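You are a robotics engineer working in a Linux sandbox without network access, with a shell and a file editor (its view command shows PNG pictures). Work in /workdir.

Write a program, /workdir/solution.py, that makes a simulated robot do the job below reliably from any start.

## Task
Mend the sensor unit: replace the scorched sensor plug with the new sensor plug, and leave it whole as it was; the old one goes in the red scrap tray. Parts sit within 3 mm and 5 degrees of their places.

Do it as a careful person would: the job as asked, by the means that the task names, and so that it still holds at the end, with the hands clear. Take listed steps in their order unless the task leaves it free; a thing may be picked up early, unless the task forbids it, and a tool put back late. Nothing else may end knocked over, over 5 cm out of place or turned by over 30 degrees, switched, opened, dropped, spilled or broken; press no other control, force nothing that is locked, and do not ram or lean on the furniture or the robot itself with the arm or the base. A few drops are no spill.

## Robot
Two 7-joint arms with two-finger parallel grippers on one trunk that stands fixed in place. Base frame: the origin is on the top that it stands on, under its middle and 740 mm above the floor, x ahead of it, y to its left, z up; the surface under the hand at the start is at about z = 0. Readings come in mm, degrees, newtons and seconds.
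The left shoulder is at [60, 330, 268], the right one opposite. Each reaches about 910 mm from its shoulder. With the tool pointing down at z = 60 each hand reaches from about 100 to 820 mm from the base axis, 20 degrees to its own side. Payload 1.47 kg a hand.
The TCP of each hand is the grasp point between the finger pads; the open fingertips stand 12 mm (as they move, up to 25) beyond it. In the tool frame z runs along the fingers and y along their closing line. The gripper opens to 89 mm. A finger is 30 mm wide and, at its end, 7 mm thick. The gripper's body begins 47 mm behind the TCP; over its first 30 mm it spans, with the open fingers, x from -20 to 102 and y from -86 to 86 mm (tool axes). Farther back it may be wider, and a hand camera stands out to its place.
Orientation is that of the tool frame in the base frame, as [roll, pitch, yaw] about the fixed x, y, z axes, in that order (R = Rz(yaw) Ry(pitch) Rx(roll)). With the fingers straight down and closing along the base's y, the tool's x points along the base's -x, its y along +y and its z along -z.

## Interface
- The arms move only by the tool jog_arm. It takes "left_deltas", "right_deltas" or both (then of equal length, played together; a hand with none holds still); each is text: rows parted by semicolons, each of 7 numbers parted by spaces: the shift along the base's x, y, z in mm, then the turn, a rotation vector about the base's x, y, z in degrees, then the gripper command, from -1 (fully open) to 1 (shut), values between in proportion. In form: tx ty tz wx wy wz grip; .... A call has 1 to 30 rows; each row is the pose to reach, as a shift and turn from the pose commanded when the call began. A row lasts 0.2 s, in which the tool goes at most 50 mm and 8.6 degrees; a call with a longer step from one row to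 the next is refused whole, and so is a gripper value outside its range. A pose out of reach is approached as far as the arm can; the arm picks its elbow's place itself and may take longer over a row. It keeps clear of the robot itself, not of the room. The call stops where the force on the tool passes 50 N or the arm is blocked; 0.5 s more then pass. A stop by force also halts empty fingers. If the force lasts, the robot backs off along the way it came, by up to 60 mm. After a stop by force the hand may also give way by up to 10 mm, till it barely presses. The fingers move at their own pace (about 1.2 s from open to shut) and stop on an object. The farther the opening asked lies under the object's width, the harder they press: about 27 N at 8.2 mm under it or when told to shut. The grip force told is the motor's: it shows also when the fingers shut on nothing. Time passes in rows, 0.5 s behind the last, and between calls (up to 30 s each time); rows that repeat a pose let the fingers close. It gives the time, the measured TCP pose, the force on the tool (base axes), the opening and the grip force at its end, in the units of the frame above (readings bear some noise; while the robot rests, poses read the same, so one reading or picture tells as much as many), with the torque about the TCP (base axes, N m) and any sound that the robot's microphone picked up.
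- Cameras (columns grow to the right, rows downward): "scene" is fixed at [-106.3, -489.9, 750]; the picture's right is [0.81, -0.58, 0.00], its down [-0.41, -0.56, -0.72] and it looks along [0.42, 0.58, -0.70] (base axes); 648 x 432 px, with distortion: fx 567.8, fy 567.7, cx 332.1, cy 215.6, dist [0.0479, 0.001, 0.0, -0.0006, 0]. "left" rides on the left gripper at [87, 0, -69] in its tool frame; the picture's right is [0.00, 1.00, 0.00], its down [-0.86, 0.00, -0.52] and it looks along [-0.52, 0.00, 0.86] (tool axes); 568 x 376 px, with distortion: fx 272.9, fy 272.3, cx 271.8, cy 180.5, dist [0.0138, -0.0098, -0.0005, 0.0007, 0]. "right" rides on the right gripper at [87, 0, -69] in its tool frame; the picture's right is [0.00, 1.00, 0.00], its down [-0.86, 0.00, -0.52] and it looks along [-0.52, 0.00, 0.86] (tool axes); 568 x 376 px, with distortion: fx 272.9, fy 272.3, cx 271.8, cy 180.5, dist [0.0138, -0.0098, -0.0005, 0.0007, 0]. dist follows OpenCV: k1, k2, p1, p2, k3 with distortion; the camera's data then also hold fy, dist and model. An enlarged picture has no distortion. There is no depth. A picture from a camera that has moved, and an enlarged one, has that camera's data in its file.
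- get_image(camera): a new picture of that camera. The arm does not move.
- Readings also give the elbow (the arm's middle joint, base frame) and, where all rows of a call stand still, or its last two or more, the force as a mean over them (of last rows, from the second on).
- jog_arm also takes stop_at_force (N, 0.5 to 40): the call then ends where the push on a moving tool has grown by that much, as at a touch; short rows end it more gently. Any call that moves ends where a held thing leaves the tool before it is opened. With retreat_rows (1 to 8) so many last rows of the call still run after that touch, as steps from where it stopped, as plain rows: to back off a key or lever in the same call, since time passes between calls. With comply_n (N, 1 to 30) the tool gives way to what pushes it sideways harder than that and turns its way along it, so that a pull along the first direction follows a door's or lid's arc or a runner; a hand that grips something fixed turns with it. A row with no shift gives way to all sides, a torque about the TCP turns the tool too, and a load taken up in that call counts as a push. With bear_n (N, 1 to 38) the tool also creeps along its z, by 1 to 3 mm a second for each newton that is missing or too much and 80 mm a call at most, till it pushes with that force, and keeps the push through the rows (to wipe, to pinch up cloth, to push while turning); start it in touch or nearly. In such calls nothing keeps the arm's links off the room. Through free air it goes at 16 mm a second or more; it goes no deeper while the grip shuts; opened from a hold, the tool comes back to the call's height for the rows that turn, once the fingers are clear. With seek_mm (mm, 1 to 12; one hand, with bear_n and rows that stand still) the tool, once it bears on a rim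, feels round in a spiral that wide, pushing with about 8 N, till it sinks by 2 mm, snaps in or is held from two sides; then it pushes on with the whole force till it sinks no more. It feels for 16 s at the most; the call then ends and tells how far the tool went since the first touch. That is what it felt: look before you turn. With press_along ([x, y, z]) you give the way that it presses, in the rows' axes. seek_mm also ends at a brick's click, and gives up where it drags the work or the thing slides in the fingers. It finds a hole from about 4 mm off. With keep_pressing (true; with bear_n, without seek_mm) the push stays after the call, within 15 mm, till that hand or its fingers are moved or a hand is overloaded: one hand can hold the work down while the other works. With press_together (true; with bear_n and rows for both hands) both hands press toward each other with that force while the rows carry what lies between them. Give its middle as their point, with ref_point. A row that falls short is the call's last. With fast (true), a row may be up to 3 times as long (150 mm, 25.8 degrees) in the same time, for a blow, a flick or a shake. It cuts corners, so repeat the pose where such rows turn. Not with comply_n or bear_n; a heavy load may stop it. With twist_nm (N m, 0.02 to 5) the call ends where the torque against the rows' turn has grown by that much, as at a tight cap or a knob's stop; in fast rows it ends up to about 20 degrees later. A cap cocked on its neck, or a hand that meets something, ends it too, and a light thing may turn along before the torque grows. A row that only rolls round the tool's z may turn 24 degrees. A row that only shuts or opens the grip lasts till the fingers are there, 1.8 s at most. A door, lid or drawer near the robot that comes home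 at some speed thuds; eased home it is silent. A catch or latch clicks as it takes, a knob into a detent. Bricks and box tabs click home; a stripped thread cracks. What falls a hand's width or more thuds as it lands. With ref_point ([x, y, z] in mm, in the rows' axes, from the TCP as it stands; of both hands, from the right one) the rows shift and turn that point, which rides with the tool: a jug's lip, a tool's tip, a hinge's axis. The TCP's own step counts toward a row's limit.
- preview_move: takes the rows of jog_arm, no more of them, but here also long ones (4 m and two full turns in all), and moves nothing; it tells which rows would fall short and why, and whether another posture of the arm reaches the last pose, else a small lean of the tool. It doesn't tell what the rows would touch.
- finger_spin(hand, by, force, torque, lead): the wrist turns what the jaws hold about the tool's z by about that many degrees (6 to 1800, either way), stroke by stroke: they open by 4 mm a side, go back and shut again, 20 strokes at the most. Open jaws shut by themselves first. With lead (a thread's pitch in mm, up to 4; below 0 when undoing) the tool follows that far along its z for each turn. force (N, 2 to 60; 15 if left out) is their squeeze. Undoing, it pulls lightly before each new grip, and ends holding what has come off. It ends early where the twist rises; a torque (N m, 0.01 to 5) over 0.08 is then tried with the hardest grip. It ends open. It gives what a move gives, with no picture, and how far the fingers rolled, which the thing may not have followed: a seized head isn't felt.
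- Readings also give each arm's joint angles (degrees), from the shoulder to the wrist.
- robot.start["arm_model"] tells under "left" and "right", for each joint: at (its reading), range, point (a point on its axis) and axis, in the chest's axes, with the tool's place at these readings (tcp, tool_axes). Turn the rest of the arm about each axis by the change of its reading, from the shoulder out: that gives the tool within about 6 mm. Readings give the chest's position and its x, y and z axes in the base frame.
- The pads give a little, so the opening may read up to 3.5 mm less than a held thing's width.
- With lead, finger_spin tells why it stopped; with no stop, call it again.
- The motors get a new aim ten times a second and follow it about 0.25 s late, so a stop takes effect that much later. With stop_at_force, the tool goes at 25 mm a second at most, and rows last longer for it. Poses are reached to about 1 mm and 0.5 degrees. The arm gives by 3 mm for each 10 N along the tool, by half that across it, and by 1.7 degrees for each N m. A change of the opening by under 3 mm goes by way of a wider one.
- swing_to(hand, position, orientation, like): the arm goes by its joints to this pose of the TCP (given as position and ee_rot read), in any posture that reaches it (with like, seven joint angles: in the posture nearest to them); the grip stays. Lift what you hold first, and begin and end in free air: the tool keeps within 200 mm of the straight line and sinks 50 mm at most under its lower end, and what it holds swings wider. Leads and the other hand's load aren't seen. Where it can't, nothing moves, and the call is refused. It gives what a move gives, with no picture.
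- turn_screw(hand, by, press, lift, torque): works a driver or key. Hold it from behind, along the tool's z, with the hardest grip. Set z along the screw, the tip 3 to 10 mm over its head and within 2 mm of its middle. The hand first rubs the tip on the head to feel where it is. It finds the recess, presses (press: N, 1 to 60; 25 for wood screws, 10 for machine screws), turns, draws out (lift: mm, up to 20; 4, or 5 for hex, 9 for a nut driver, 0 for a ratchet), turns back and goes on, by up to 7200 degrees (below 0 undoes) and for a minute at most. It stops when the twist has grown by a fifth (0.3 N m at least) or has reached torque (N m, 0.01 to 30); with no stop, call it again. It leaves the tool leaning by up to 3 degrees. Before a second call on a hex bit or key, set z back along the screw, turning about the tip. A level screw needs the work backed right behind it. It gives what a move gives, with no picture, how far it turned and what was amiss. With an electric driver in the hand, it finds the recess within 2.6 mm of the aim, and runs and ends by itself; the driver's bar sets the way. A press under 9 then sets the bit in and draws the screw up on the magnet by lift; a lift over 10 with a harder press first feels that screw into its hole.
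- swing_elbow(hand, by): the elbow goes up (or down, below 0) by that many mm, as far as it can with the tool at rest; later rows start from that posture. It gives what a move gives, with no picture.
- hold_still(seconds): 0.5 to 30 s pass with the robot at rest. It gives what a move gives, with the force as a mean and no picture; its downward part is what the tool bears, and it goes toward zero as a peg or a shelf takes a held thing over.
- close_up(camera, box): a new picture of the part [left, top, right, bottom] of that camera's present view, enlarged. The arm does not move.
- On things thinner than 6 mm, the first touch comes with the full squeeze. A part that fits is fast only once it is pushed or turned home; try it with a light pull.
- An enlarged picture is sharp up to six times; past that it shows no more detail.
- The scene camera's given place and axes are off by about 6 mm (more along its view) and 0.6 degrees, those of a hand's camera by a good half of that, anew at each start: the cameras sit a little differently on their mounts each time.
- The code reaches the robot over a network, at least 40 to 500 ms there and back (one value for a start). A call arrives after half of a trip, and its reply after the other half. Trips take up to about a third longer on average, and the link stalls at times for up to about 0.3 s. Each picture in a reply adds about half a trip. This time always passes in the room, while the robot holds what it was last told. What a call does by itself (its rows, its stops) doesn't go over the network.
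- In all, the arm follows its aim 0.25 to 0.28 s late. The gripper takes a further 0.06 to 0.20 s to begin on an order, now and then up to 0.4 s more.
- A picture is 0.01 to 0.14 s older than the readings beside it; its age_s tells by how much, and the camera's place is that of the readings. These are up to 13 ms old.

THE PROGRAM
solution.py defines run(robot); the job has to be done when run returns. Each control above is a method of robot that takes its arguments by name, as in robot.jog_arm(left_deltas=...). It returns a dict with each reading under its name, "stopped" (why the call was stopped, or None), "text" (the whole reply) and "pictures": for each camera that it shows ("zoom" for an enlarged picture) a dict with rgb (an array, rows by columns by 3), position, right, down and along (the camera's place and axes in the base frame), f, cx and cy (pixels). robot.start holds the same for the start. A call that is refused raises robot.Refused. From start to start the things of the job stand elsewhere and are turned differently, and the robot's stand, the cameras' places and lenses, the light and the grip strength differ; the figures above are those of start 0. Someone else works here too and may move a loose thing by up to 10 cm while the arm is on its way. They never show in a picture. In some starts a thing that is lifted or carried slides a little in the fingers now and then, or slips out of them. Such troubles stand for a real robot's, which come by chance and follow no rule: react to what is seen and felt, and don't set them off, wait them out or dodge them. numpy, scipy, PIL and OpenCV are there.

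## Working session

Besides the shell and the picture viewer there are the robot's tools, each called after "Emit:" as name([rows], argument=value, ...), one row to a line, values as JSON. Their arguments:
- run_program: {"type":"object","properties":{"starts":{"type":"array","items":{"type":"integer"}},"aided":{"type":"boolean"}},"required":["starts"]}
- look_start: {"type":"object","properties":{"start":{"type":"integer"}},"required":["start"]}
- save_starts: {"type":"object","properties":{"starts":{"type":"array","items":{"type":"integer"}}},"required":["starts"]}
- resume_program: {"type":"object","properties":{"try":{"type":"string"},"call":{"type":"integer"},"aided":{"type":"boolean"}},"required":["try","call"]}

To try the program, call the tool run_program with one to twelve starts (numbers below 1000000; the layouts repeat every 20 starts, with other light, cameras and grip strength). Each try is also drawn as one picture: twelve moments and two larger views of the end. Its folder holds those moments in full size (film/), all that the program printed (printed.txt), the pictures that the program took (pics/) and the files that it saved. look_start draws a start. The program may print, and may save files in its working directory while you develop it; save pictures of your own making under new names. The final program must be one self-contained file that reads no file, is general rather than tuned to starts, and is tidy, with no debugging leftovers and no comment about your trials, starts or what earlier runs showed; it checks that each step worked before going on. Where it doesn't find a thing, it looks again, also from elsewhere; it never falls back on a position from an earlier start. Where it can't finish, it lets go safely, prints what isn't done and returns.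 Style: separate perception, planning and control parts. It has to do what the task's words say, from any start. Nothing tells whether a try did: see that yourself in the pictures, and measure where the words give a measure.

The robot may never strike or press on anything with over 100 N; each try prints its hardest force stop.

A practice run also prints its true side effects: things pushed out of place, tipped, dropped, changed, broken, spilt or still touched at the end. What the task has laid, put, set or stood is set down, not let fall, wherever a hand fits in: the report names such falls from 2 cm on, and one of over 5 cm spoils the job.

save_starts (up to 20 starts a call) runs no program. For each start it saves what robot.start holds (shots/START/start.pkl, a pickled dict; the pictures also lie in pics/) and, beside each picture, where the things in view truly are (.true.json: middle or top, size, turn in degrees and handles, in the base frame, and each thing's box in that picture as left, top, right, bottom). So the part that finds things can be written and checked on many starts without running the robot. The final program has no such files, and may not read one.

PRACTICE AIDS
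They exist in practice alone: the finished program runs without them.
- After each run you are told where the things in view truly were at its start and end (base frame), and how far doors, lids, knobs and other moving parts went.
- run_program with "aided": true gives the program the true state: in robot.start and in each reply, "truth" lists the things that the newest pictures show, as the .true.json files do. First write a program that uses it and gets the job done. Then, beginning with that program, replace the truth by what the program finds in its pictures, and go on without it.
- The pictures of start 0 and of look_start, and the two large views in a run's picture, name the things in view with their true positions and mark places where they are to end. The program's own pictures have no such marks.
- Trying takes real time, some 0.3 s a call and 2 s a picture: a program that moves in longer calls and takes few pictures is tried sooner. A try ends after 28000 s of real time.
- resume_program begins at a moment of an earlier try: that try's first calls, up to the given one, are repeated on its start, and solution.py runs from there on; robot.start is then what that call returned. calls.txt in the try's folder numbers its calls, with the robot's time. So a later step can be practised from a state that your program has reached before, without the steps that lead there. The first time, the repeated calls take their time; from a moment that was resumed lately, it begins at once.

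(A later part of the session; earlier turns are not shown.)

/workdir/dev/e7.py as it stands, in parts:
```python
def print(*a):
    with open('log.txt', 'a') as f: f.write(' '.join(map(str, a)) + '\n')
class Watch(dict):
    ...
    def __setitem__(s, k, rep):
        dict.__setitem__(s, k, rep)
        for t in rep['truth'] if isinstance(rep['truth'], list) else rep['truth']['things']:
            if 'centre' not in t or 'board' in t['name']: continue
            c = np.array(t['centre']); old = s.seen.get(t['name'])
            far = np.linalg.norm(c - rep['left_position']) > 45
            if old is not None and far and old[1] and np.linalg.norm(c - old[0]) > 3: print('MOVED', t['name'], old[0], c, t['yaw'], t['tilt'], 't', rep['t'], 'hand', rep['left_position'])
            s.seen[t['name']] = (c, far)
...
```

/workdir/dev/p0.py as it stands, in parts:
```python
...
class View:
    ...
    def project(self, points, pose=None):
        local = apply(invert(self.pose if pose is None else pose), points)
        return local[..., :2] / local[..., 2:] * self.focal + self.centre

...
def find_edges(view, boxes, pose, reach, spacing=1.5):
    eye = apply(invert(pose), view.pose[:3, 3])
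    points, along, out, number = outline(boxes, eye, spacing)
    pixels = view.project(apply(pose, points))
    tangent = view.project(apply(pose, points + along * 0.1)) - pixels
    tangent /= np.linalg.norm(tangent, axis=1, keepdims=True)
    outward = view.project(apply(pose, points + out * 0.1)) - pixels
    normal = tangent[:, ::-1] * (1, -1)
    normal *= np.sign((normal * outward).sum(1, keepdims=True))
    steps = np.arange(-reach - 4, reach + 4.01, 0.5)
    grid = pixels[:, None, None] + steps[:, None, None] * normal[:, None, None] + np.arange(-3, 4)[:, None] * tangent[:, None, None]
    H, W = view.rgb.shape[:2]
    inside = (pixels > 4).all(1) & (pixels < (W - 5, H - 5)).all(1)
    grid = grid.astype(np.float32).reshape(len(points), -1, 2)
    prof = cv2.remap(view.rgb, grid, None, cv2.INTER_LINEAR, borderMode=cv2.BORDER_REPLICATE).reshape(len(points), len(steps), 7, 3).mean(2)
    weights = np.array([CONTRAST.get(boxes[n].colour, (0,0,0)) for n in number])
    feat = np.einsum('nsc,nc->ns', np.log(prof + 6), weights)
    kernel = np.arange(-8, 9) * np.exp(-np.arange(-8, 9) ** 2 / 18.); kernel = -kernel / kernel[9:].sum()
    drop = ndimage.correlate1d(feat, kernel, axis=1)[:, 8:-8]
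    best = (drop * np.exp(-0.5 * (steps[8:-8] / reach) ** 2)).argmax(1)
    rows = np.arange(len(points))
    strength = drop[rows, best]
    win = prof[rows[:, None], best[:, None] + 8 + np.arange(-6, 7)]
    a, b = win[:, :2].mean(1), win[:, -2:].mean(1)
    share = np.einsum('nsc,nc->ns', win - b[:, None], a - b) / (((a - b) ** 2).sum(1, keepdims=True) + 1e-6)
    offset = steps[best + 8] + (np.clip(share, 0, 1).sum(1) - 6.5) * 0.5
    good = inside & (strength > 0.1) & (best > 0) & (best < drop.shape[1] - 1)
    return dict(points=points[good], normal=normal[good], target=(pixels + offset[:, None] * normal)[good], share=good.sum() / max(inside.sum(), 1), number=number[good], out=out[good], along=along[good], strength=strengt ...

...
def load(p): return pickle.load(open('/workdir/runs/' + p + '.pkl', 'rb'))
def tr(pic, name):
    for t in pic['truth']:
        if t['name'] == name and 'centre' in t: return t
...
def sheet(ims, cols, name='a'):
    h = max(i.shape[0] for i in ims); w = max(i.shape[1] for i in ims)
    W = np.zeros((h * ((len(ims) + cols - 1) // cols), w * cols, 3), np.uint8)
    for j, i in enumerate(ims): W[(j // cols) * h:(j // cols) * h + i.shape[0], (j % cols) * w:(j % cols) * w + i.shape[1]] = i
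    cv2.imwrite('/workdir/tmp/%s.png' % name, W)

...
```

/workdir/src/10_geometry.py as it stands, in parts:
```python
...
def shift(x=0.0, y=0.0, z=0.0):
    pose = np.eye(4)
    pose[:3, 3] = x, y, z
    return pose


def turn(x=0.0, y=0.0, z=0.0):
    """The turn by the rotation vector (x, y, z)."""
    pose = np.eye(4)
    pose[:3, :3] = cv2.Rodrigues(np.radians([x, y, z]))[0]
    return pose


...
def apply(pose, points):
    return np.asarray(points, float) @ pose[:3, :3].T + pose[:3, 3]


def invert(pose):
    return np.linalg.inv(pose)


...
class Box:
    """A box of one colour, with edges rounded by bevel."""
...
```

View /workdir/tmp/a.png

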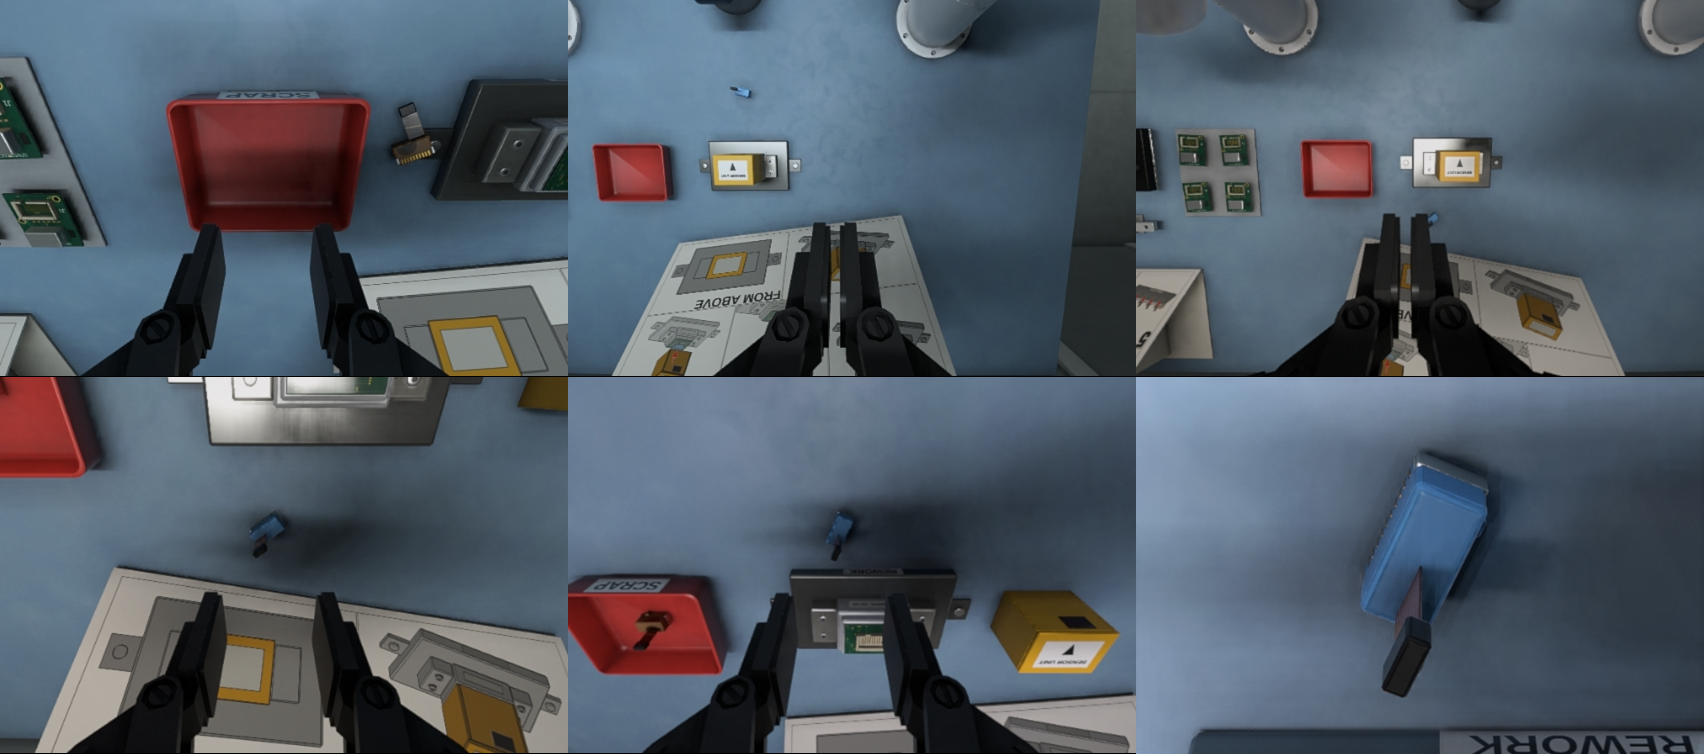

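```bash
cd /workdir && cat > dev/t6.py <<'E'
exec(open('/workdir/dev/p0.py').read())
import glob, os
mounts=pickle.load(open('/workdir/tmp/mounts.pkl','rb')); print(type(mounts), list(mounts)[:3])
def chroma(rgb):
    l=np.log(cv2.GaussianBlur(rgb.astype(np.float32),(0,0),1.0)+4)
    return np.dstack([l[...,0]-l[...,1], l[...,2]-l[...,1], l[...,1]])
def table(c):
    h,xe,ye=np.histogram2d(c[...,0].ravel(),c[...,1].ravel(),bins=[np.arange(-.8,-.02,.01),np.arange(0.02,.8,.01)])
    h=ndimage.gaussian_filter(h,2); i,j=np.unravel_index(h.argmax(),h.shape); return np.array([xe[i]+.005,ye[j]+.005])
def at(v,c,P):
    p=v.project(np.array(P,float)); 
    return c[int(np.clip(p[1],0,c.shape[0]-1)),int(np.clip(p[0],0,c.shape[1]-1))]
np.set_printoptions(precision=2,suppress=True,linewidth=200)
for s in [0,1,3,6,7,9,11,13,17]:
    run=f'008_start{s}'; m=mounts.get(run, mounts.get(s))
    A=View(load(run+'/surveyA'),m); cA=chroma(A.rgb); t=table(cA); t3=np.r_[t,0]
    B=View(load(run+'/surveyB'),m); cB=chroma(B.rgb)
    u=np.array(tr(A.pic,'unit cover')['centre']); ty=np.array(tr(B.pic,'red scrap tray')['centre']); lf=np.array(tr(B.pic,'sensor unit leaflet')['centre'])
    out=[t, table(cB)-t, table(chroma(load(run+'/parked')['rgb']))-t]
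    print(s,'tab',*out,'yel',at(B,cB,u+(19,0,26))-t3,'red',at(B,cB,ty-(0,0,12))-t3, 'white',at(A,cA,u+(-5,14,26))-t3)
    O=View(load(run+'/old_z'),m); c=chroma(O.rgb); f=u*(1,1,0)+(0,0,40)
    P=View(load(run+'/parked_z'),m); cp=chroma(P.rgb); pc=np.array(tr(P.pic,'unit cover')['centre'])
    print('   brown',at(O,c,f+(0,-7,14))-t3,at(O,c,f+(-6,-7,10))-t3,'rib',at(O,c,f+(0,5,27))-t3,'head',at(O,c,f+(-2,5,35))-t3,'green',at(O,c,f+(-12,10,-1))-t3,'yel',at(P,cp,pc+(-23,-10,0))-t3,at(P,cp,pc+(19,0,26))-t3)
    N=View(load(run+'/new_z'),m); c=chroma(N.rgb); pl=tr(N.pic,'new sensor plug'); T=shift(*pl['centre'][:2],0)@turn(z=pl['yaw']+90)@shift(1,0,0)
    e=np.sign(apply(invert(T),N.pose[:3,3])[0])
    print('   blue',at(N,c,apply(T,(0,-7,14)))-t3,at(N,c,apply(T,(6*e,3,9)))-t3,'rib',at(N,c,apply(T,(0,5,23)))-t3,'head',at(N,c,apply(T,(2*e,5,35)))-t3,'tab',at(N,c,apply(T,(0,-20,0)))-t3,at(N,c,apply(T,(0,20,0)))-t3,at(N,c,apply(T,(14*e,0,0)))-t3)
E
python dev/t6.py
```

```text
<class 'dict'> [0, 1, 3]
0 tab [-0.2   0.11] [-0.01  0.01] [-0.01  0.01] yel [ 0.32 -0.6   5.33] red [ 0.68 -0.15  4.95] white [ 0.2  -0.12  5.56]
   brown [ 0.44 -0.39  4.04] [ 0.37 -0.37  3.82] rib [ 0.31 -0.29  3.41] head [-0.02  0.05  3.4 ] green [-0.33 -0.34  4.13] yel [ 0.37 -0.77  4.63] [ 0.45 -1.15  3.85]
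   blue [-0.32  0.16  4.93] [-0.38  0.24  4.45] rib [ 0.55 -0.49  3.94] head [-0.11  0.03  3.68] tab [-0.01  0.03  4.62] [-0.02  0.03  4.59] [-0.01  0.04  4.77]
1 tab [-0.19  0.11] [0. 0.] [-0.01  0.01] yel [ 0.43 -0.94  5.07] red [ 0.86 -0.16  4.78] white [ 0.2  -0.11  5.56]
   brown [ 0.41 -0.39  4.19] [ 0.39 -0.37  3.99] rib [ 0.36 -0.29  3.61] head [-0.    0.02  3.31] green [-0.32 -0.4   3.92] yel [ 0.36 -0.7   4.65] [ 0.44 -1.17  4.15]
   blue [-0.25  0.18  4.46] [-0.42  0.25  4.36] rib [ 0.6  -0.81  3.83] head [-0.05  0.04  3.89] tab [-0.01  0.03  4.51] [-0.06  0.06  4.15] [0.   0.01 4.25]
3 tab [-0.22  0.12] [-0.01  0.01] [-0.01  0.01] yel [ 0.39 -0.69  5.33] red [ 0.73 -0.15  4.89] white [ 0.23 -0.12  5.56]
   brown [ 0.45 -0.39  3.9 ] [ 0.32 -0.35  3.6 ] rib [ 0.28 -0.22  3.49] head [-0.09  0.06  3.6 ] green [-0.39 -0.38  4.11] yel [ 0.35 -0.61  4.57] [ 0.43 -0.99  3.88]
   blue [-0.34  0.17  3.79] [-0.4   0.26  4.23] rib [ 0.4  -0.22  3.72] head [-0.12  0.09  2.97] tab [0.01 0.01 4.4 ] [-0.06  0.03  3.95] [0.01 0.03 4.72]
6 tab [-0.14  0.12] [0. 0.] [-0.01  0.01] yel [ 0.4  -0.85  5.16] red [ 0.82 -0.17  4.7 ] white [ 0.15 -0.13  5.56]
   brown [ 0.45 -0.39  3.82] [ 0.33 -0.34  3.58] rib [ 0.29 -0.28  3.3 ] head [-0.    0.03  3.34] green [-0.27 -0.34  3.93] yel [ 0.35 -0.77  4.39] [ 0.46 -1.08  3.5 ]
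   blue [-0.24  0.16  4.12] [-0.47  0.29  3.93] rib [ 0.49 -0.36  3.41] head [-0.07  0.06  3.54] tab [-0.02  0.01  4.26] [-0.   -0.01  3.91] [ 0.01 -0.    4.44]
7 tab [-0.04  0.03] [0. 0.] [-0.23  0.19] yel [ 0.22 -0.74  5.21] red [0.49 0.03 4.85] white [ 0.   -0.01  5.54]
   brown [ 0.24 -0.23  3.95] [ 0.17 -0.19  3.77] rib [ 0.2  -0.1   3.33] head [-0.25  0.19  3.43] green [-0.61 -0.19  3.9 ] yel [ 0.19 -0.63  4.4 ] [ 0.25 -1.12  3.87]
   blue [-0.45  0.34  4.09] [-0.68  0.45  3.93] rib [ 0.4  -0.53  3.4 ] head [-0.34  0.27  3.37] tab [-0.25  0.23  4.11] [-0.24  0.19  3.87] [-0.21  0.21  4.  ]
9 tab [-0.19  0.13] [0. 0.] [-0.01  0.01] yel [ 0.44 -1.02  5.05] red [ 1.12 -0.21  4.05] white [ 0.2  -0.14  5.48]
   brown [ 0.44 -0.4   3.93] [ 0.38 -0.4   3.73] rib [ 0.38 -0.28  3.26] head [-0.01  0.05  3.5 ] green [-0.38 -0.38  3.72] yel [ 0.36 -0.72  4.54] [ 0.47 -1.18  4.04]
   blue [-0.24  0.16  3.99] [-0.48  0.26  3.92] rib [ 0.61 -1.01  3.59] head [-0.05  0.03  3.08] tab [-0.03  0.02  4.46] [0.02 0.   4.16] [-0.07  0.02  3.59]Traceback (most recent call last):
  File "/workdir/dev/t6.py", line 18, in <module>
    u=np.array(tr(A.pic,'unit cover')['centre']); ty=np.array(tr(B.pic,'red scrap tray')['centre']); lf=np.array(tr(B.pic,'sensor unit leaflet')['centre'])
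                                                                                                                 ~~~~~~~~~~~~~~~~~~~~~~~~~~~~~~~^^^^^^^^^^
TypeError: 'NoneType' object is not subscriptable
```

```bash
cd /workdir && cat > dev/t7.py <<'E'
exec(open('/workdir/dev/p0.py').read())
mounts=pickle.load(open('/workdir/tmp/mounts.pkl','rb'))
def wire(v,boxes,pose,gain=1.4,scale=1):
    im=np.clip(v.rgb*gain,0,255).astype(np.uint8)[...,::-1].copy()
    for b in boxes:
        c=v.project(apply(pose,b.corners))
        for i in range(8):
            for k in (1,2,4):
                if not i&k: cv2.line(im,tuple(np.round(c[i]*8).astype(int)),tuple(np.round(c[i|k]*8).astype(int)),(0,255,255),1,cv2.LINE_AA,3)
    return im
UNIT=[Box((-40,-60,0),(40,60,14)),Box((-10,-80,0),(10,80,4)),Box((-19,-49,14),(19,49,24)),Box((-23,-30,14),(23,30,32)),Box((-8,-14,39),(8,14,44.5))]
def fingers(w):
    tip=np.interp(w,[0,13,27,45,67,89],[24.6,25.3,25.2,23.7,19.6,12.4]); h=w/2; out=[]
    for s in (-1,1):
        for (x,y0,y1,z0,z1) in [(15,0,7,-45,0),(15,0,15,-45,-10),(17,4,27,-62,-42),(17,10,50,-90,-60)]:
            ys=sorted([s*(h+y0),s*(h+y1)]); out.append(Box((-x,ys[0],tip+z0),(x,ys[1],tip+z1)))
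    return out
ims=[]
m=mounts[0]
for n in ['cov1','cov0_z','old']:
    v=View(load('008_start0/'+n),m); ims.append(wire(v,UNIT,shift(205,-40,0)))
for n in ['cov3','tray','newgrip']:
    v=View(load('008_start0/'+n),m); ims.append(wire(v,fingers(v.pic['w']),v.tool,2))
sheet(ims,3)
E
python dev/t7.py
```

```text
(no output)
```

View /workdir/tmp/a.png

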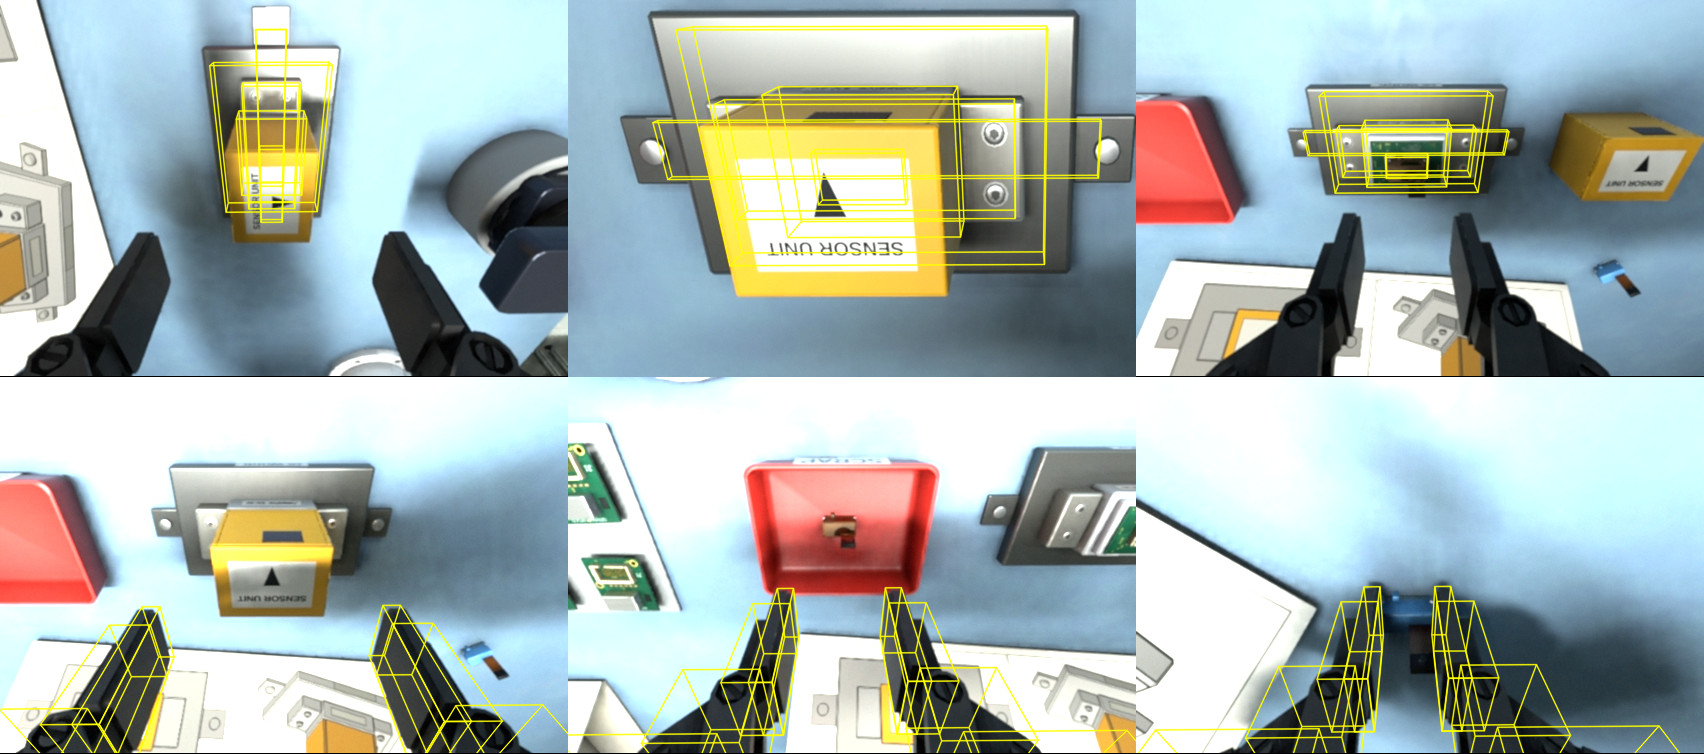

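```bash
cd /workdir && python - <<'E'
s=open('dev/t7.py').read()
s=s.replace("UNIT=[Box((-40,-60,0),(40,60,14)),Box((-10,-80,0),(10,80,4)),Box((-19,-49,14),(19,49,24))","UNIT=[Box((-45,-70,0),(45,70,14)),Box((-11,-92,0),(11,92,4)),Box((-20,-50,14),(20,50,26))")
s=s.replace("[(15,0,7,-45,0),(15,0,15,-45,-10),(17,4,27,-62,-42),(17,10,50,-90,-60)]","[(15,0,7,-55,0),(13,0,13,-55,-6),(15,6,24,-62,-44),(15,10,40,-80,-58)]")
s=s.replace("for n in ['cov1','cov0_z','old']","for n in ['cov1','cov0_z','cov3_z']").replace("for n in ['cov3','tray','newgrip']","for n in ['cov3','tray','above_z']")
open('dev/t7.py','w').write(s)
E
python dev/t7.py
```

```text
(no output)
```

View /workdir/tmp/a.png

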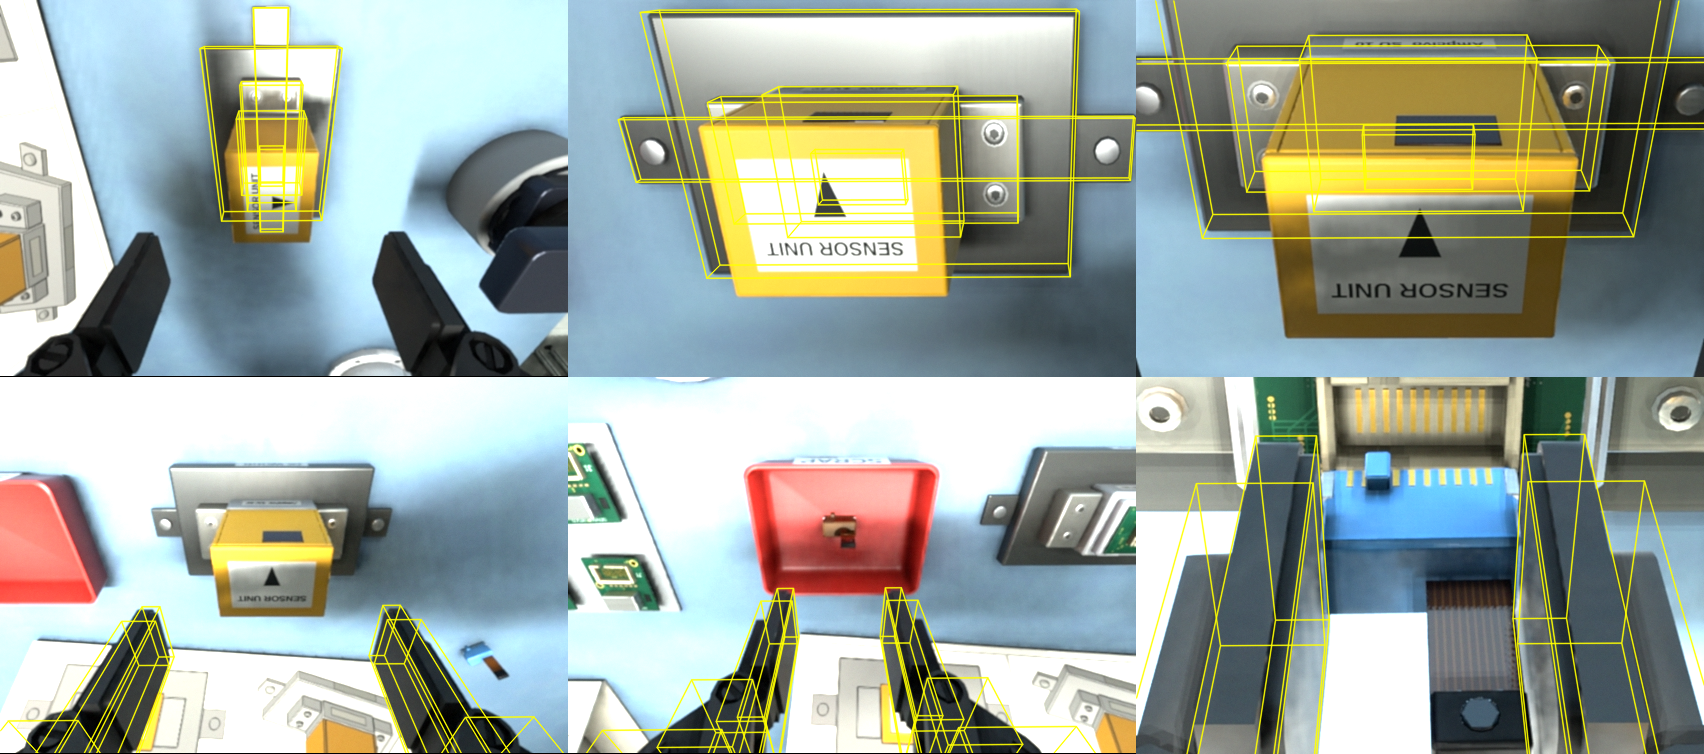

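```bash
cd /workdir && cat > src/10_geometry.py <<'E'
"""Replace the scorched plug of the sensor unit and close the unit again.

Lengths are in mm, angles in degrees, forces in N. Poses are 4 x 4 matrices in the base frame.
A part's frame has its origin in the middle of its foot, z up, and -x out of its front (the side
with the cover's window and the plug's key).

The left hand does the work. Each step is a loop of: find the part in pictures, stop if it is where
it belongs, otherwise pick it up as it lies and bring it nearer to that. A part that was moved or
has slipped out of the fingers is therefore simply found and fetched again.
"""
import itertools
import math
from dataclasses import dataclass
from functools import cached_property, lru_cache

import cv2
import numpy as np
from scipy import ndimage, optimize
from scipy.spatial.transform import Rotation


# ======================================================================================
# Geometry
# ======================================================================================

def shift(x=0.0, y=0.0, z=0.0):
    pose = np.eye(4)
    pose[:3, 3] = x, y, z
    return pose


def turn(x=0.0, y=0.0, z=0.0):
    """The turn by the rotation vector (x, y, z)."""
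    pose = np.eye(4)
    pose[:3, :3] = cv2.Rodrigues(np.radians([x, y, z]))[0]
    return pose


def nudge(step):
    """The small motion (x, y, z, turn about x, y, z)."""
    return shift(*step[:3]) @ turn(*step[3:])


def placed(pose, position):
    """A pose with the same axes at another position."""
    moved = pose.copy()
    moved[:3, 3] = position
    return moved


def apply(pose, points):
    return np.asarray(points, float) @ pose[:3, :3].T + pose[:3, 3]


def invert(pose):
    return np.linalg.inv(pose)


def rotation_between(start, end):
    """The rotation vector, in base axes, that turns one pose's axes into the other's."""
    return Rotation.from_matrix(end[:3, :3] @ start[:3, :3].T).as_rotvec(degrees=True)


def angle_between(start, end):
    return float(np.linalg.norm(rotation_between(start, end)))


def distance_between(start, end):
    return float(np.linalg.norm(end[:3, 3] - start[:3, 3]))


def between(start, end, share):
    """The pose that share of the way from start to end."""
    axes = turn(*rotation_between(start, end) * share) @ start
    return placed(axes, start[:3, 3] + (end[:3, 3] - start[:3, 3]) * share)


def subdivide(poses, length, angle):
    """The path through the poses, without its first, in steps no longer than length and angle."""
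    steps = []
    for start, end in zip(poses, poses[1:]):
        count = math.ceil(max(distance_between(start, end) / length, angle_between(start, end) / angle) - 1e-6)
        steps += [between(start, end, (step + 1) / count) for step in range(count)]
    return steps or [poses[-1]]


def heading(pose):
    """The turn about the vertical of a part or a tool, read from its y axis."""
    return math.degrees(math.atan2(-pose[0, 1], pose[1, 1]))


def slope(height):
    """The angle between the vertical and a unit vector of that height."""
    return math.degrees(math.acos(min(max(height, -1.0), 1.0)))


def wrap(angle):
    return (angle + 180.0) % 360.0 - 180.0


@dataclass(frozen=True)
class Box:
    """A box of one colour, with edges rounded by bevel."""
    low: tuple
    high: tuple
    colour: str = ""
    bevel: float = 0.0

    @cached_property
    def corners(self):
        return np.array(list(itertools.product(*zip(self.low, self.high))), float)

    @cached_property
    def middle(self):
        return self.corners.mean(axis=0)

    def distance(self, points):
        """How far each point lies outside the box."""
        outside = np.maximum(np.subtract(self.low, points), np.subtract(points, self.high))
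        return np.linalg.norm(np.maximum(outside, 0.0), axis=-1)

    def hides(self, eye, points):
        """Whether the box stands between the eye and each point."""
        rays = points - eye
        rays = np.where(np.abs(rays) < 1e-9, 1e-9, rays)
        near, far = (self.low - eye) / rays, (self.high - eye) / rays
        enter, leave = np.minimum(near, far).max(axis=1), np.maximum(near, far).min(axis=1)
        return (enter < leave) & (enter < 1.0) & (leave > 0.0)

    def patches(self, size):
        """The faces cut into patches of about that size: their middles, normals and areas."""
        extent = np.subtract(self.high, self.low)
        counts = np.maximum(np.round(extent / size), 1).astype(int)
        ticks = [low + (np.arange(count) + 0.5) * length / count
                 for low, length, count in zip(self.low, extent, counts)]
        rows = []
        for axis, side in itertools.product(range(3), (-1, 1)):
            face = list(ticks)
            face[axis] = [self.high[axis] if side > 0 else self.low[axis]]
            area = np.prod(np.delete(extent / counts, axis))
            rows += [(*point, *np.eye(3)[axis] * side, area) for point in itertools.product(*face)]
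        rows = np.array(rows)
        return rows[:, :3], rows[:, 3:6], rows[:, 6]
E
cat > src/20_models.py <<'E'


# ======================================================================================
# Models of the things and of the hand
# ======================================================================================

@dataclass(frozen=True, eq=False)
class Surface:
    points: np.ndarray
    normals: np.ndarray
    areas: np.ndarray
    colours: np.ndarray


@dataclass(frozen=True, eq=False)
class Part:
    """A thing made of boxes, the first of which is its body."""
    name: str
    boxes: tuple
    grain: float            # the size of the patches that stand for its surface
    marks: tuple = ()       # flat patches of colour on it or around it
    solids: tuple = ()      # what the hand must keep clear of, where that differs from the boxes

    @property
    def body(self):
        return self.boxes[0]

    @cached_property
    def corners(self):
        return np.vstack([box.corners for box in self.boxes])

    @cached_property
    def size(self):
        return float(np.linalg.norm(np.ptp(self.corners, axis=0)))

    @cached_property
    def surface(self):
        pieces = self.boxes + self.marks
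        found = []
        for box in pieces:
            points, normals, areas = box.patches(self.grain)
            bare = areas > 0.1 * self.grain ** 2
            for other in pieces:
                bare &= other.distance(points + 0.05 * normals) > 0.0
            found.append((points[bare], normals[bare], areas[bare], np.full(bare.sum(), box.colour)))
        return Surface(*map(np.concatenate, zip(*found)))

    def centre(self, pose):
        return apply(pose, self.body.middle)

    def bottom(self, pose):
        return float(apply(pose, self.corners)[:, 2].min())


def plug(name, colour):
    return Part(name, grain=2.0, boxes=(
        Box((-6, -12, 0), (6, 12, 14), colour, 1.0),
        Box((-0.25, 0.55, 14), (0.25, 10.55, 31.4), "ribbon", 0.2),
        Box((-2, 0.6, 31.4), (2, 10.4, 38), "black", 0.4)))


NEW_PLUG = plug("new sensor plug", "blue")
OLD_PLUG = plug("scorched sensor plug", "brown")

COVER = Part("cover", grain=4.0, boxes=(Box((-23, -30, 0), (23, 30, 52), "yellow", 0.6),), marks=(
    Box((-15, -22, 52), (15, 22, 52.1), "white"),           # label
    Box((-8, -2, 52.1), (0, 2, 52.2), "black"),             # arrow
    Box((-23.1, -3, 34), (-23, 17, 46), "black")))          # window

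TRAY = Part("scrap tray", grain=8.0, boxes=(Box((-50, -60, 0), (50, 60, 30), "red"),), solids=(
    Box((-50, -60, 0), (50, 60, 3)),
    Box((-50, -60, 0), (-46, 60, 30)), Box((46, -60, 0), (50, 60, 30)),
    Box((-50, -60, 0), (50, -56, 30)), Box((-50, 56, 0), (50, 60, 30))))
TRAY_FLOOR = 3.0
TRAY_ROOM = Box((-46, -56, 0), (46, 56, 26))

UNIT = Part("sensor unit", grain=8.0, boxes=(
    Box((-45, -70, 0), (45, 70, 14)),                       # plate
    Box((-11, -92, 0), (11, 92, 5)),                        # ears
    Box((-20, -50, 14), (20, 50, 27)),                      # clamps
    Box((-23, -30, 14), (23, 30, 32)),                      # housing
    Box((-20, -27, 32), (20, 27, 39.3)),                    # board
    Box((-8, -14, 39.3), (8, 14, 44.5))))                   # socket
COVER_SEAT_HEIGHT = 32.0
PLUG_SEAT_HEIGHT = 40.0

# The leaflet is known by the lower part of its sheet and the table seen around that.
LEAFLET = Part("leaflet", grain=10.0, boxes=(Box((0, -210, 0), (0.1, 210, 60), "paper"),), marks=(
    Box((0, -240, -30), (0.1, 240, 0), "table"),
    Box((0, -240, 0), (0.1, -210, 120), "table"),
    Box((0, 210, 0), (0.1, 240, 120), "table")),
    solids=(Box((-3, -215, 0), (200, 215, 300)),))
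LEAFLET_LEAN = 27.0

DOWN = turn(y=180.0)        # the tool with its fingers straight down and its camera toward the robot
FULL_OPENING = 88.8
FINGER_WIDTH = 30.0
HAND_BODY = (
    Box((-20, -86, -77), (20, 86, -47)),                    # palm and linkages
    Box((20, -50, -110), (102, 50, -47)),                   # camera
    Box((-50, -65, -290), (50, 65, -77)))                   # wrist


def fingertip(opening):
    """How far the fingertips stand beyond the TCP."""
    return float(np.interp(opening, (0, 13, 27, 45, 67, 89), (24.6, 25.3, 25.2, 23.7, 19.6, 12.4)))


def fingers(opening):
    """Both fingers in the tool frame, each as pad, backing, knuckle and link."""
    tip, boxes = fingertip(opening), []
    for half_width, inner, outer, back, front in ((15, 0, 7, 55, 0), (13, 0, 13, 55, 12),
                                                  (15, 6, 24, 62, 44), (15, 10, 40, 80, 58)):
        for side in (-1, 1):
            low, high = sorted((side * (opening / 2 + inner), side * (opening / 2 + outer)))
            boxes.append(Box((-half_width, low, tip - back), (half_width, high, tip - front)))
    return boxes
E
cat > src/30_perception.py <<'E'


# ======================================================================================
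# Perception
# ======================================================================================

# Colours are told apart in the plane of log(red / green) and log(blue / green).
TABLE_CHROMA = np.array([-0.20, 0.12])
HUES = {                    # hue, its spread, least and most saturation
    "red": (-5, 20, 0.25, 9.0),
    "brown": (-48, 24, 0.14, 9.0),
    "ribbon": (-55, 30, 0.12, 9.0),
    "yellow": (-78, 18, 0.25, 9.0),
    "blue": (148, 22, 0.40, 9.0),
    "table": (149, 40, 0.12, 0.42),
}
CONTRASTS = {               # the mix of log(red, green, blue) in which a colour stands out at an edge
    "yellow": (1, 0, -1), "brown": (1, 0, -1), "ribbon": (0.3, 0, -1),
    "blue": (-1, 0, 1), "black": (-0.3, -0.3, -0.4),
}


def log_colours(rgb):
    """Chroma (two channels) and brightness of each pixel."""
    levels = np.log(cv2.GaussianBlur(rgb, (0, 0), 0.7) + 4.0)
    return levels[..., ::2] - levels[..., 1:2], levels[..., 1]


def told_pose(picture):
    pose = shift(*picture["position"])
    axes = np.column_stack([picture[name] for name in ("right", "down", "along")])
    pose[:3, :3] = Rotation.from_matrix(axes).as_matrix()
    return pose


class Camera:
    """What is known of the hand camera: its pose on the tool and its colour cast."""

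    def __init__(self, picture, tool):
        self.told_mount = invert(tool) @ told_pose(picture)
        self.mount = self.told_mount
        self.cast = np.zeros(2, np.float32)

    def balance(self, views):
        """Take the colour cast from the table, the commonest bluish colour in wide views."""
        chroma = np.vstack([log_colours(view.rgb)[0].reshape(-1, 2) for view in views])
        chroma = chroma[chroma[:, 1] - chroma[:, 0] > 0.15]
        bins = np.arange(-0.8, 0.8, 0.01)
        counts = ndimage.gaussian_filter(np.histogram2d(*chroma.T, bins=(bins, bins))[0], 2.0)
        commonest = bins[list(np.unravel_index(counts.argmax(), counts.shape))] + 0.005
        self.cast = (commonest - TABLE_CHROMA).astype(np.float32)


class View:
    """A picture, free of distortion, with the place it was taken from."""

    def __init__(self, picture, camera, tool, opening):
        self.camera, self.tool, self.opening = camera, tool, opening
        self.focal = np.array([picture["f"], picture.get("fy", picture["f"])])
        self.centre = np.array([picture["cx"], picture["cy"]])
        rgb = np.ascontiguousarray(picture["rgb"], np.float32)
        if picture.get("dist") is not None:
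            lens = np.diag([*self.focal, 1.0])
            lens[:2, 2] = self.centre
            rgb = cv2.undistort(rgb, lens, np.array(picture["dist"], float))
        self.rgb = rgb
        self.size = np.array(rgb.shape[1::-1])
        self._likeness = {}

    @property
    def pose(self):
        return self.tool @ self.camera.mount

    def project(self, points, pose=None):
        local = apply(invert(self.pose if pose is None else pose), points)
        return local[..., :2] / np.maximum(local[..., 2:], 1.0) * self.focal + self.centre

    def ray(self, pixel):
        direction = self.pose[:3, :3] @ np.append((pixel - self.centre) / self.focal, 1.0)
        return direction / np.linalg.norm(direction)

    def point_at(self, pixel, height):
        """Where the pixel's line of sight comes down to that height."""
        eye, ray = self.pose[:3, 3], self.ray(pixel)
        return eye + ray * (height - eye[2]) / min(ray[2], -0.05)

    def scale_at(self, point):
        """Pixels to the mm at that point."""
        return self.focal[0] / max(apply(invert(self.pose), point)[2], 1.0)

    def sample(self, image, pixels):
        column, row = np.moveaxis(np.clip(np.round(pixels), 0, self.size - 1).astype(int), -1, 0)
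        return image[row, column]

    @cached_property
    def unblocked(self):
        """1 where the room is seen, 0 on the fingers and on the picture's border."""
        mask = np.zeros(self.rgb.shape[:2], np.uint8)
        mask[2:-2, 2:-2] = 1
        for box in fingers(self.opening):
            pixels = self.project(box.corners, self.camera.mount)
            cv2.fillConvexPoly(mask, cv2.convexHull(np.round(pixels).astype(np.int32)), 0)
        return mask

    def likeness(self, colour):
        """Per pixel: from 1 where it has the colour to -1 where it has not; 0 where nothing is seen."""
        if colour not in self._likeness:
            self._likeness[colour] = (np.clip(self._margin(colour), -1, 1) * self.unblocked).astype(np.float32)
        return self._likeness[colour]

    def _margin(self, colour):
        chroma, brightness = log_colours(self.rgb)
        red, blue = np.moveaxis(chroma - self.camera.cast, -1, 0)
        saturation = np.hypot(red, blue)
        small = cv2.resize(brightness, None, fx=0.1, fy=0.1, interpolation=cv2.INTER_AREA)
        darker = cv2.resize(ndimage.median_filter(small, 11), tuple(self.size)) - brightness
        black = (darker - 0.3) / 0.15
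        if colour == "black":
            return black
        if colour == "white":
            return np.minimum((0.2 - saturation) / 0.05, -black)
        if colour == "paper":
            return -self._margin("table")
        hue, spread, least, most = HUES[colour]
        off_hue = np.abs(wrap(np.degrees(np.arctan2(blue, red)) - hue))
        margin = np.minimum((spread - off_hue) / 6.0, np.minimum(saturation - least, most - saturation) / 0.06)
        return np.maximum(margin, np.minimum(black, 0.6)) if colour == "ribbon" else margin


def blobs(part, view, point):
    """The middle pixels and areas (mm2, were they at the point) of the patches in the part's colour."""
    labels, count = ndimage.label(ndimage.binary_fill_holes(view.likeness(part.body.colour) > 0.0))
    if not count:
        return []
    numbers = np.arange(1, count + 1)
    areas = ndimage.sum(labels > 0, labels, numbers) / view.scale_at(point) ** 2
    faces = part.body.patches(1e3)[2]
    numbers = numbers[(areas > 0.2 * faces.min())]
    middles = ndimage.center_of_mass(labels > 0, labels, numbers)
    return [(np.array(middle[::-1]), areas[number - 1]) for middle, number in zip(middles, numbers)]


def sightings(part, view, height):
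    """Points, at about that height, where the view shows something of the part's colour."""
    middle = view.point_at(view.centre, height)
    return [view.point_at(pixel, height) for pixel, _ in blobs(part, view, middle)]


def triangulate(views, pixels):
    """The point nearest to the lines of sight of one pixel in each view."""
    across = [np.eye(3) - np.outer(view.ray(pixel), view.ray(pixel)) for view, pixel in zip(views, pixels)]
    return np.linalg.lstsq(sum(across), sum(a @ view.pose[:3, 3] for a, view in zip(across, views)), rcond=None)[0]


def agreement(part, views, poses):
    """How well the views show the part's colours at each pose: the area that agrees, and its share."""
    surface = part.surface
    colours, colour_of = np.unique(surface.colours, return_inverse=True)
    points, normals = surface.points.astype(np.float32).T, surface.normals.astype(np.float32).T
    agreed, seen = np.zeros(len(poses)), np.zeros(len(poses))
    for view in views:
        local = (invert(view.pose) @ poses).astype(np.float32)
        axes, origins = local[:, :3, :3], local[:, :3, 3:]
        x, y, z = np.moveaxis(axes @ points + origins, 1, 0)
        z = np.maximum(z, 1.0)
        eyes = -(np.swapaxes(axes, 1, 2) @ origins)[..., 0]
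        weights = np.maximum(eyes @ normals - (points * normals).sum(axis=0), 0.0) * surface.areas / z ** 3
        columns = np.clip(x / z * view.focal[0] + view.centre[0] + 0.5, 0, view.size[0] - 1).astype(int)
        rows = np.clip(y / z * view.focal[1] + view.centre[1] + 0.5, 0, view.size[1] - 1).astype(int)
        likeness = np.stack([view.likeness(colour) for colour in colours])
        agreed += (weights * likeness[colour_of, rows, columns]).sum(axis=1)
        seen += (weights * np.maximum(view.unblocked[rows, columns], 0.3)).sum(axis=1)
    return agreed, agreed / np.maximum(seen, 1e-12)


def match(part, views, poses, spread, rounds=16, trials=480):
    """The pose that agrees best with the views, by a random search from the given poses.

    spread gives the first steps along and about the base's axes. Returns the pose and its share.
    """
    random = np.random.default_rng(0)
    poses = np.array(poses)
    scores = agreement(part, views, poses)[0]
    for number in range(rounds):
        best = np.argsort(-scores)[:24 >> (4 * number // rounds)]
        poses, scores = poses[best], scores[best]
        tried = np.repeat(poses, trials // len(poses), axis=0)
        steps = random.normal(size=(len(tried), 6)) * spread * 0.85 ** number
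        steps *= random.random(steps.shape) < 0.6
        centres = tried[:, :3, :3] @ part.body.middle + tried[:, :3, 3] + steps[:, :3]
        tried[:, :3, :3] = Rotation.from_rotvec(steps[:, 3:], degrees=True).as_matrix() @ tried[:, :3, :3]
        tried[:, :3, 3] = centres - tried[:, :3, :3] @ part.body.middle
        results = agreement(part, views, tried)[0].reshape(len(poses), -1)
        winners = tried.reshape(len(poses), -1, 4, 4)[np.arange(len(poses)), results.argmax(axis=1)]
        better = results.max(axis=1) > scores
        poses[better], scores[better] = winners[better], results.max(axis=1)[better]
    pose = poses[scores.argmax()]
    return pose, share_of(part, views, pose)


def share_of(part, views, pose):
    return float(agreement(part, views, pose[None])[1][0])


def outline(part, eye):
    """Points on the part's outline as seen from the eye: place, direction, outward direction, contrast."""
    rows = []
    for box in part.boxes:
        low, high = np.add(box.low, box.bevel), np.subtract(box.high, box.bevel)
        for axis, side_a, side_b in itertools.product(range(3), (-1, 1), (-1, 1)):
            a, b = (axis + 1) % 3, (axis + 2) % 3
            start = low.copy()
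            start[a] = high[a] if side_a > 0 else low[a]
            start[b] = high[b] if side_b > 0 else low[b]
            sight, length = eye - start, high[axis] - low[axis]
            count = int(length / (0.6 * part.grain))
            if count < 1 or (sight[a] * side_a > 0) == (sight[b] * side_b > 0):
                continue
            along = np.eye(3)[axis]
            outward = np.cross(along, sight)
            outward *= np.sign(outward[a] * side_a + outward[b] * side_b) / np.linalg.norm(outward)
            spots = ((np.arange(count) + 0.5) / count * 0.85 + 0.075) * length
            points = start + outward * box.bevel + np.outer(spots, along)
            nearer = points + 0.3 * sight / np.linalg.norm(sight)
            seen = np.ones(count, bool)
            for other, aside in itertools.product(part.boxes, (-0.5, 0.5)):
                if other is not box:
                    seen &= ~other.hides(eye, nearer + outward * aside)
            rows += [(*point, *along, *outward, *CONTRASTS[box.colour]) for point in points[seen]]
    return np.hsplit(np.array(rows), 4)


class Edges:
    """The edges that a view shows within reach (mm) of a part's outline."""

    def __init__(self, part, view, pose, reach):
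        points, along, outward, contrasts = outline(part, apply(invert(pose), view.pose[:3, 3]))
        pixels = view.project(apply(pose, points))
        tangents = view.project(apply(pose, points + 0.1 * along)) - pixels
        tangents /= np.linalg.norm(tangents, axis=1, keepdims=True)
        normals = tangents[:, ::-1] * (1, -1)
        normals *= np.sign((normals * (view.project(apply(pose, points + 0.1 * outward)) - pixels))
                           .sum(axis=1, keepdims=True))

        reach = max(round(reach * view.scale_at(part.centre(pose))), 3)
        steps = np.arange(-reach - 4, reach + 4.01, 0.5)
        grid = (pixels[:, None, None] + steps[:, None, None] * normals[:, None, None]
                + np.arange(-3, 4)[:, None] * tangents[:, None, None])
        profiles = cv2.remap(view.rgb, grid.astype(np.float32).reshape(len(points), -1, 2), None, cv2.INTER_LINEAR,
                             borderMode=cv2.BORDER_REPLICATE).reshape(len(points), len(steps), 7, 3).mean(axis=2)
        kernel = np.arange(-8, 9) * np.exp(-np.arange(-8, 9) ** 2 / 18.0)
        levels = np.einsum("nsc,nc->ns", np.log(profiles + 6.0), contrasts)
        drops = ndimage.correlate1d(levels, -kernel / kernel[9:].sum(), axis=1)[:, 8:-8]
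        best = (drops * np.exp(-0.5 * (steps[8:-8] / reach) ** 2)).argmax(axis=1)

        # The edge lies where the colours of its two sides are mixed half and half.
        each = np.arange(len(points))
        window = profiles[each[:, None], best[:, None] + 8 + np.arange(-6, 7)]
        outside = window[:, -2:].mean(axis=1)
        change = window[:, :2].mean(axis=1) - outside
        mix = np.einsum("nsc,nc->ns", window - outside[:, None], change) / ((change ** 2).sum(axis=1)[:, None] + 1e-6)
        offsets = steps[best + 8] + (np.clip(mix, 0, 1).sum(axis=1) - 6.5) * 0.5

        inside = ((pixels > 4) & (pixels < view.size - 5)).all(axis=1)
        good = inside & (drops[each, best] > 0.1) & (best > 0) & (best < drops.shape[1] - 1)
        self.view, self.points, self.normals = view, points[good], normals[good]
        self.pixels = (pixels + offsets[:, None] * normals)[good]
        self.share = good.sum() / max(inside.sum(), 1)

    def misfit(self, pose, camera_pose=None):
        """How many pixels the outline at that pose lies outside each edge."""
        return ((self.view.project(apply(pose, self.points), camera_pose) - self.pixels) * self.normals).sum(axis=1)


def refine(part, views, pose, slack, reaches=(2.5, 1.5, 0.8, 0.8)):
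    """Move the pose, by about slack along and about its own axes, till the outline lies on the edges."""
    pivot = shift(*part.body.middle)

    def moved(step):
        return pose @ pivot @ nudge(step * slack) @ invert(pivot)

    step = np.zeros(6)
    for reach in reaches:
        edges = [Edges(part, view, moved(step), reach) for view in views]
        step = optimize.least_squares(lambda s: np.concatenate([found.misfit(moved(s)) for found in edges] + [s]),
                                      step, loss="soft_l1" if reach > 1.0 else "cauchy", f_scale=0.7).x
    return moved(step)


LEAST_SHARE = 0.4           # of a part's colours that must agree for it to count as seen
FACES = (np.eye(4), turn(y=90), turn(y=-90), turn(x=90), turn(x=-90), turn(x=180))


def poses_at(part, centre, stances, turn_step=15):
    """Poses with the part's body at centre, in each of the stances and facing all ways."""
    return [shift(*centre) @ turn(z=yaw) @ stance @ shift(*-part.body.middle)
            for stance in stances for yaw in range(0, 360, turn_step)]


def locate_standing(part, views, height=0.0, avoid=lambda view, point: False):
    """The rough pose of a part that stands upright at that height, from wide views; None if unseen."""
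    level = height + part.body.middle[2]
    spots = [spot for view in views for spot in sightings(part, view, level) if not avoid(view, spot)]
    if not spots:
        return None
    poses = [pose for spot in spots[:20] for pose in poses_at(part, spot, FACES[:1], 30)]
    pose, share = match(part, views, poses, np.array([1, 1, 0, 0, 0, 0]) * part.grain + (0, 0, 0, 0, 0, 10))
    return pose if share > 0.1 else None


def locate_leaflet(views):
    """The pose of the leaflet's sheet, from wide views; None if there is none."""
    poses = [shift(x, y) @ turn(z=yaw) @ turn(y=LEAFLET_LEAN)
             for x in range(240, 620, 20) for y in range(-300, 360, 30) for yaw in range(-30, 31, 10)]
    pose, share = match(LEAFLET, views, poses, np.array([8, 12, 0, 0, 0, 3]))
    return pose if share > LEAST_SHARE else None


def locate(part, views, point):
    """The pose of a part that lies anyhow near the point, from close views; None if it is not there."""
    pixels = []
    for view in views:
        found = blobs(part, view, point)
        if not found:
            return None
        aside = [np.linalg.norm(pixel - view.project(point)) / view.scale_at(point) for pixel, _ in found]
        pixels.append(max(zip(found, aside), key=lambda f: math.sqrt(f[0][1]) - 0.3 * f[1])[0][0])
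    poses = poses_at(part, triangulate(views, pixels), FACES)
    pose, _ = match(part, views, poses, np.array([part.grain] * 3 + [10] * 3))
    pose = refine(part, views, pose, np.array([3, 3, 3, 8, 8, 8]))
    return pose if min(share_of(part, [view], pose) for view in views) > LEAST_SHARE else None


def locate_held(part, view, expected):
    """The pose of a part between the fingers, which may have slid or swung in them; None if unclear."""
    pose, _ = match(part, [view], [expected], np.array([1.5, 1.5, 2.5, 3, 3, 1]), rounds=12, trials=200)
    change = invert(expected) @ pose
    swing = math.degrees(math.atan2(change[0, 2], change[2, 2]))
    centre = part.centre(change) * (1, 0, 1)
    pose = expected @ shift(*centre) @ turn(y=swing) @ shift(*-part.body.middle)
    pose = refine(part, [view], pose, np.array([2, 0.3, 3, 0.5, 3, 0.5]))
    return pose if share_of(part, [view], pose) > LEAST_SHARE else None


def calibrate(camera, views, guess):
    """Find how the camera really sits on the tool, and the pose of the seated cover, from views all round it.

    Returns the cover's pose, or None if the views do not fit one cover.
    """
    flipped = [guess, guess @ turn(z=180)]
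    fits = [match(COVER, [view], flipped, np.array([4, 4, 3, 0, 0, 3]), rounds=12, trials=200)[0] for view in views]
    edges = [Edges(COVER, view, refine(COVER, [view], fit, np.array([4, 4, 4, 0.5, 0.5, 3])), 0.8)
             for view, fit in zip(views, fits)]
    cover = guess
    mount_slack = np.array([3, 3, 5, 0.4, 0.4, 0.4])

    def posed(step, base):
        return camera.told_mount @ nudge(step[:6] * mount_slack), base @ nudge([step[6], step[7], 0, 0, 0, step[8]])

    def misfit(step, bases):
        poses = [posed(step, base) for base in bases]
        return np.concatenate([found.misfit(pose, found.view.tool @ mount)
                               for found, (mount, pose) in zip(edges, poses)] + [step[:6]])

    return cover
E
```

```text
(no output)
```

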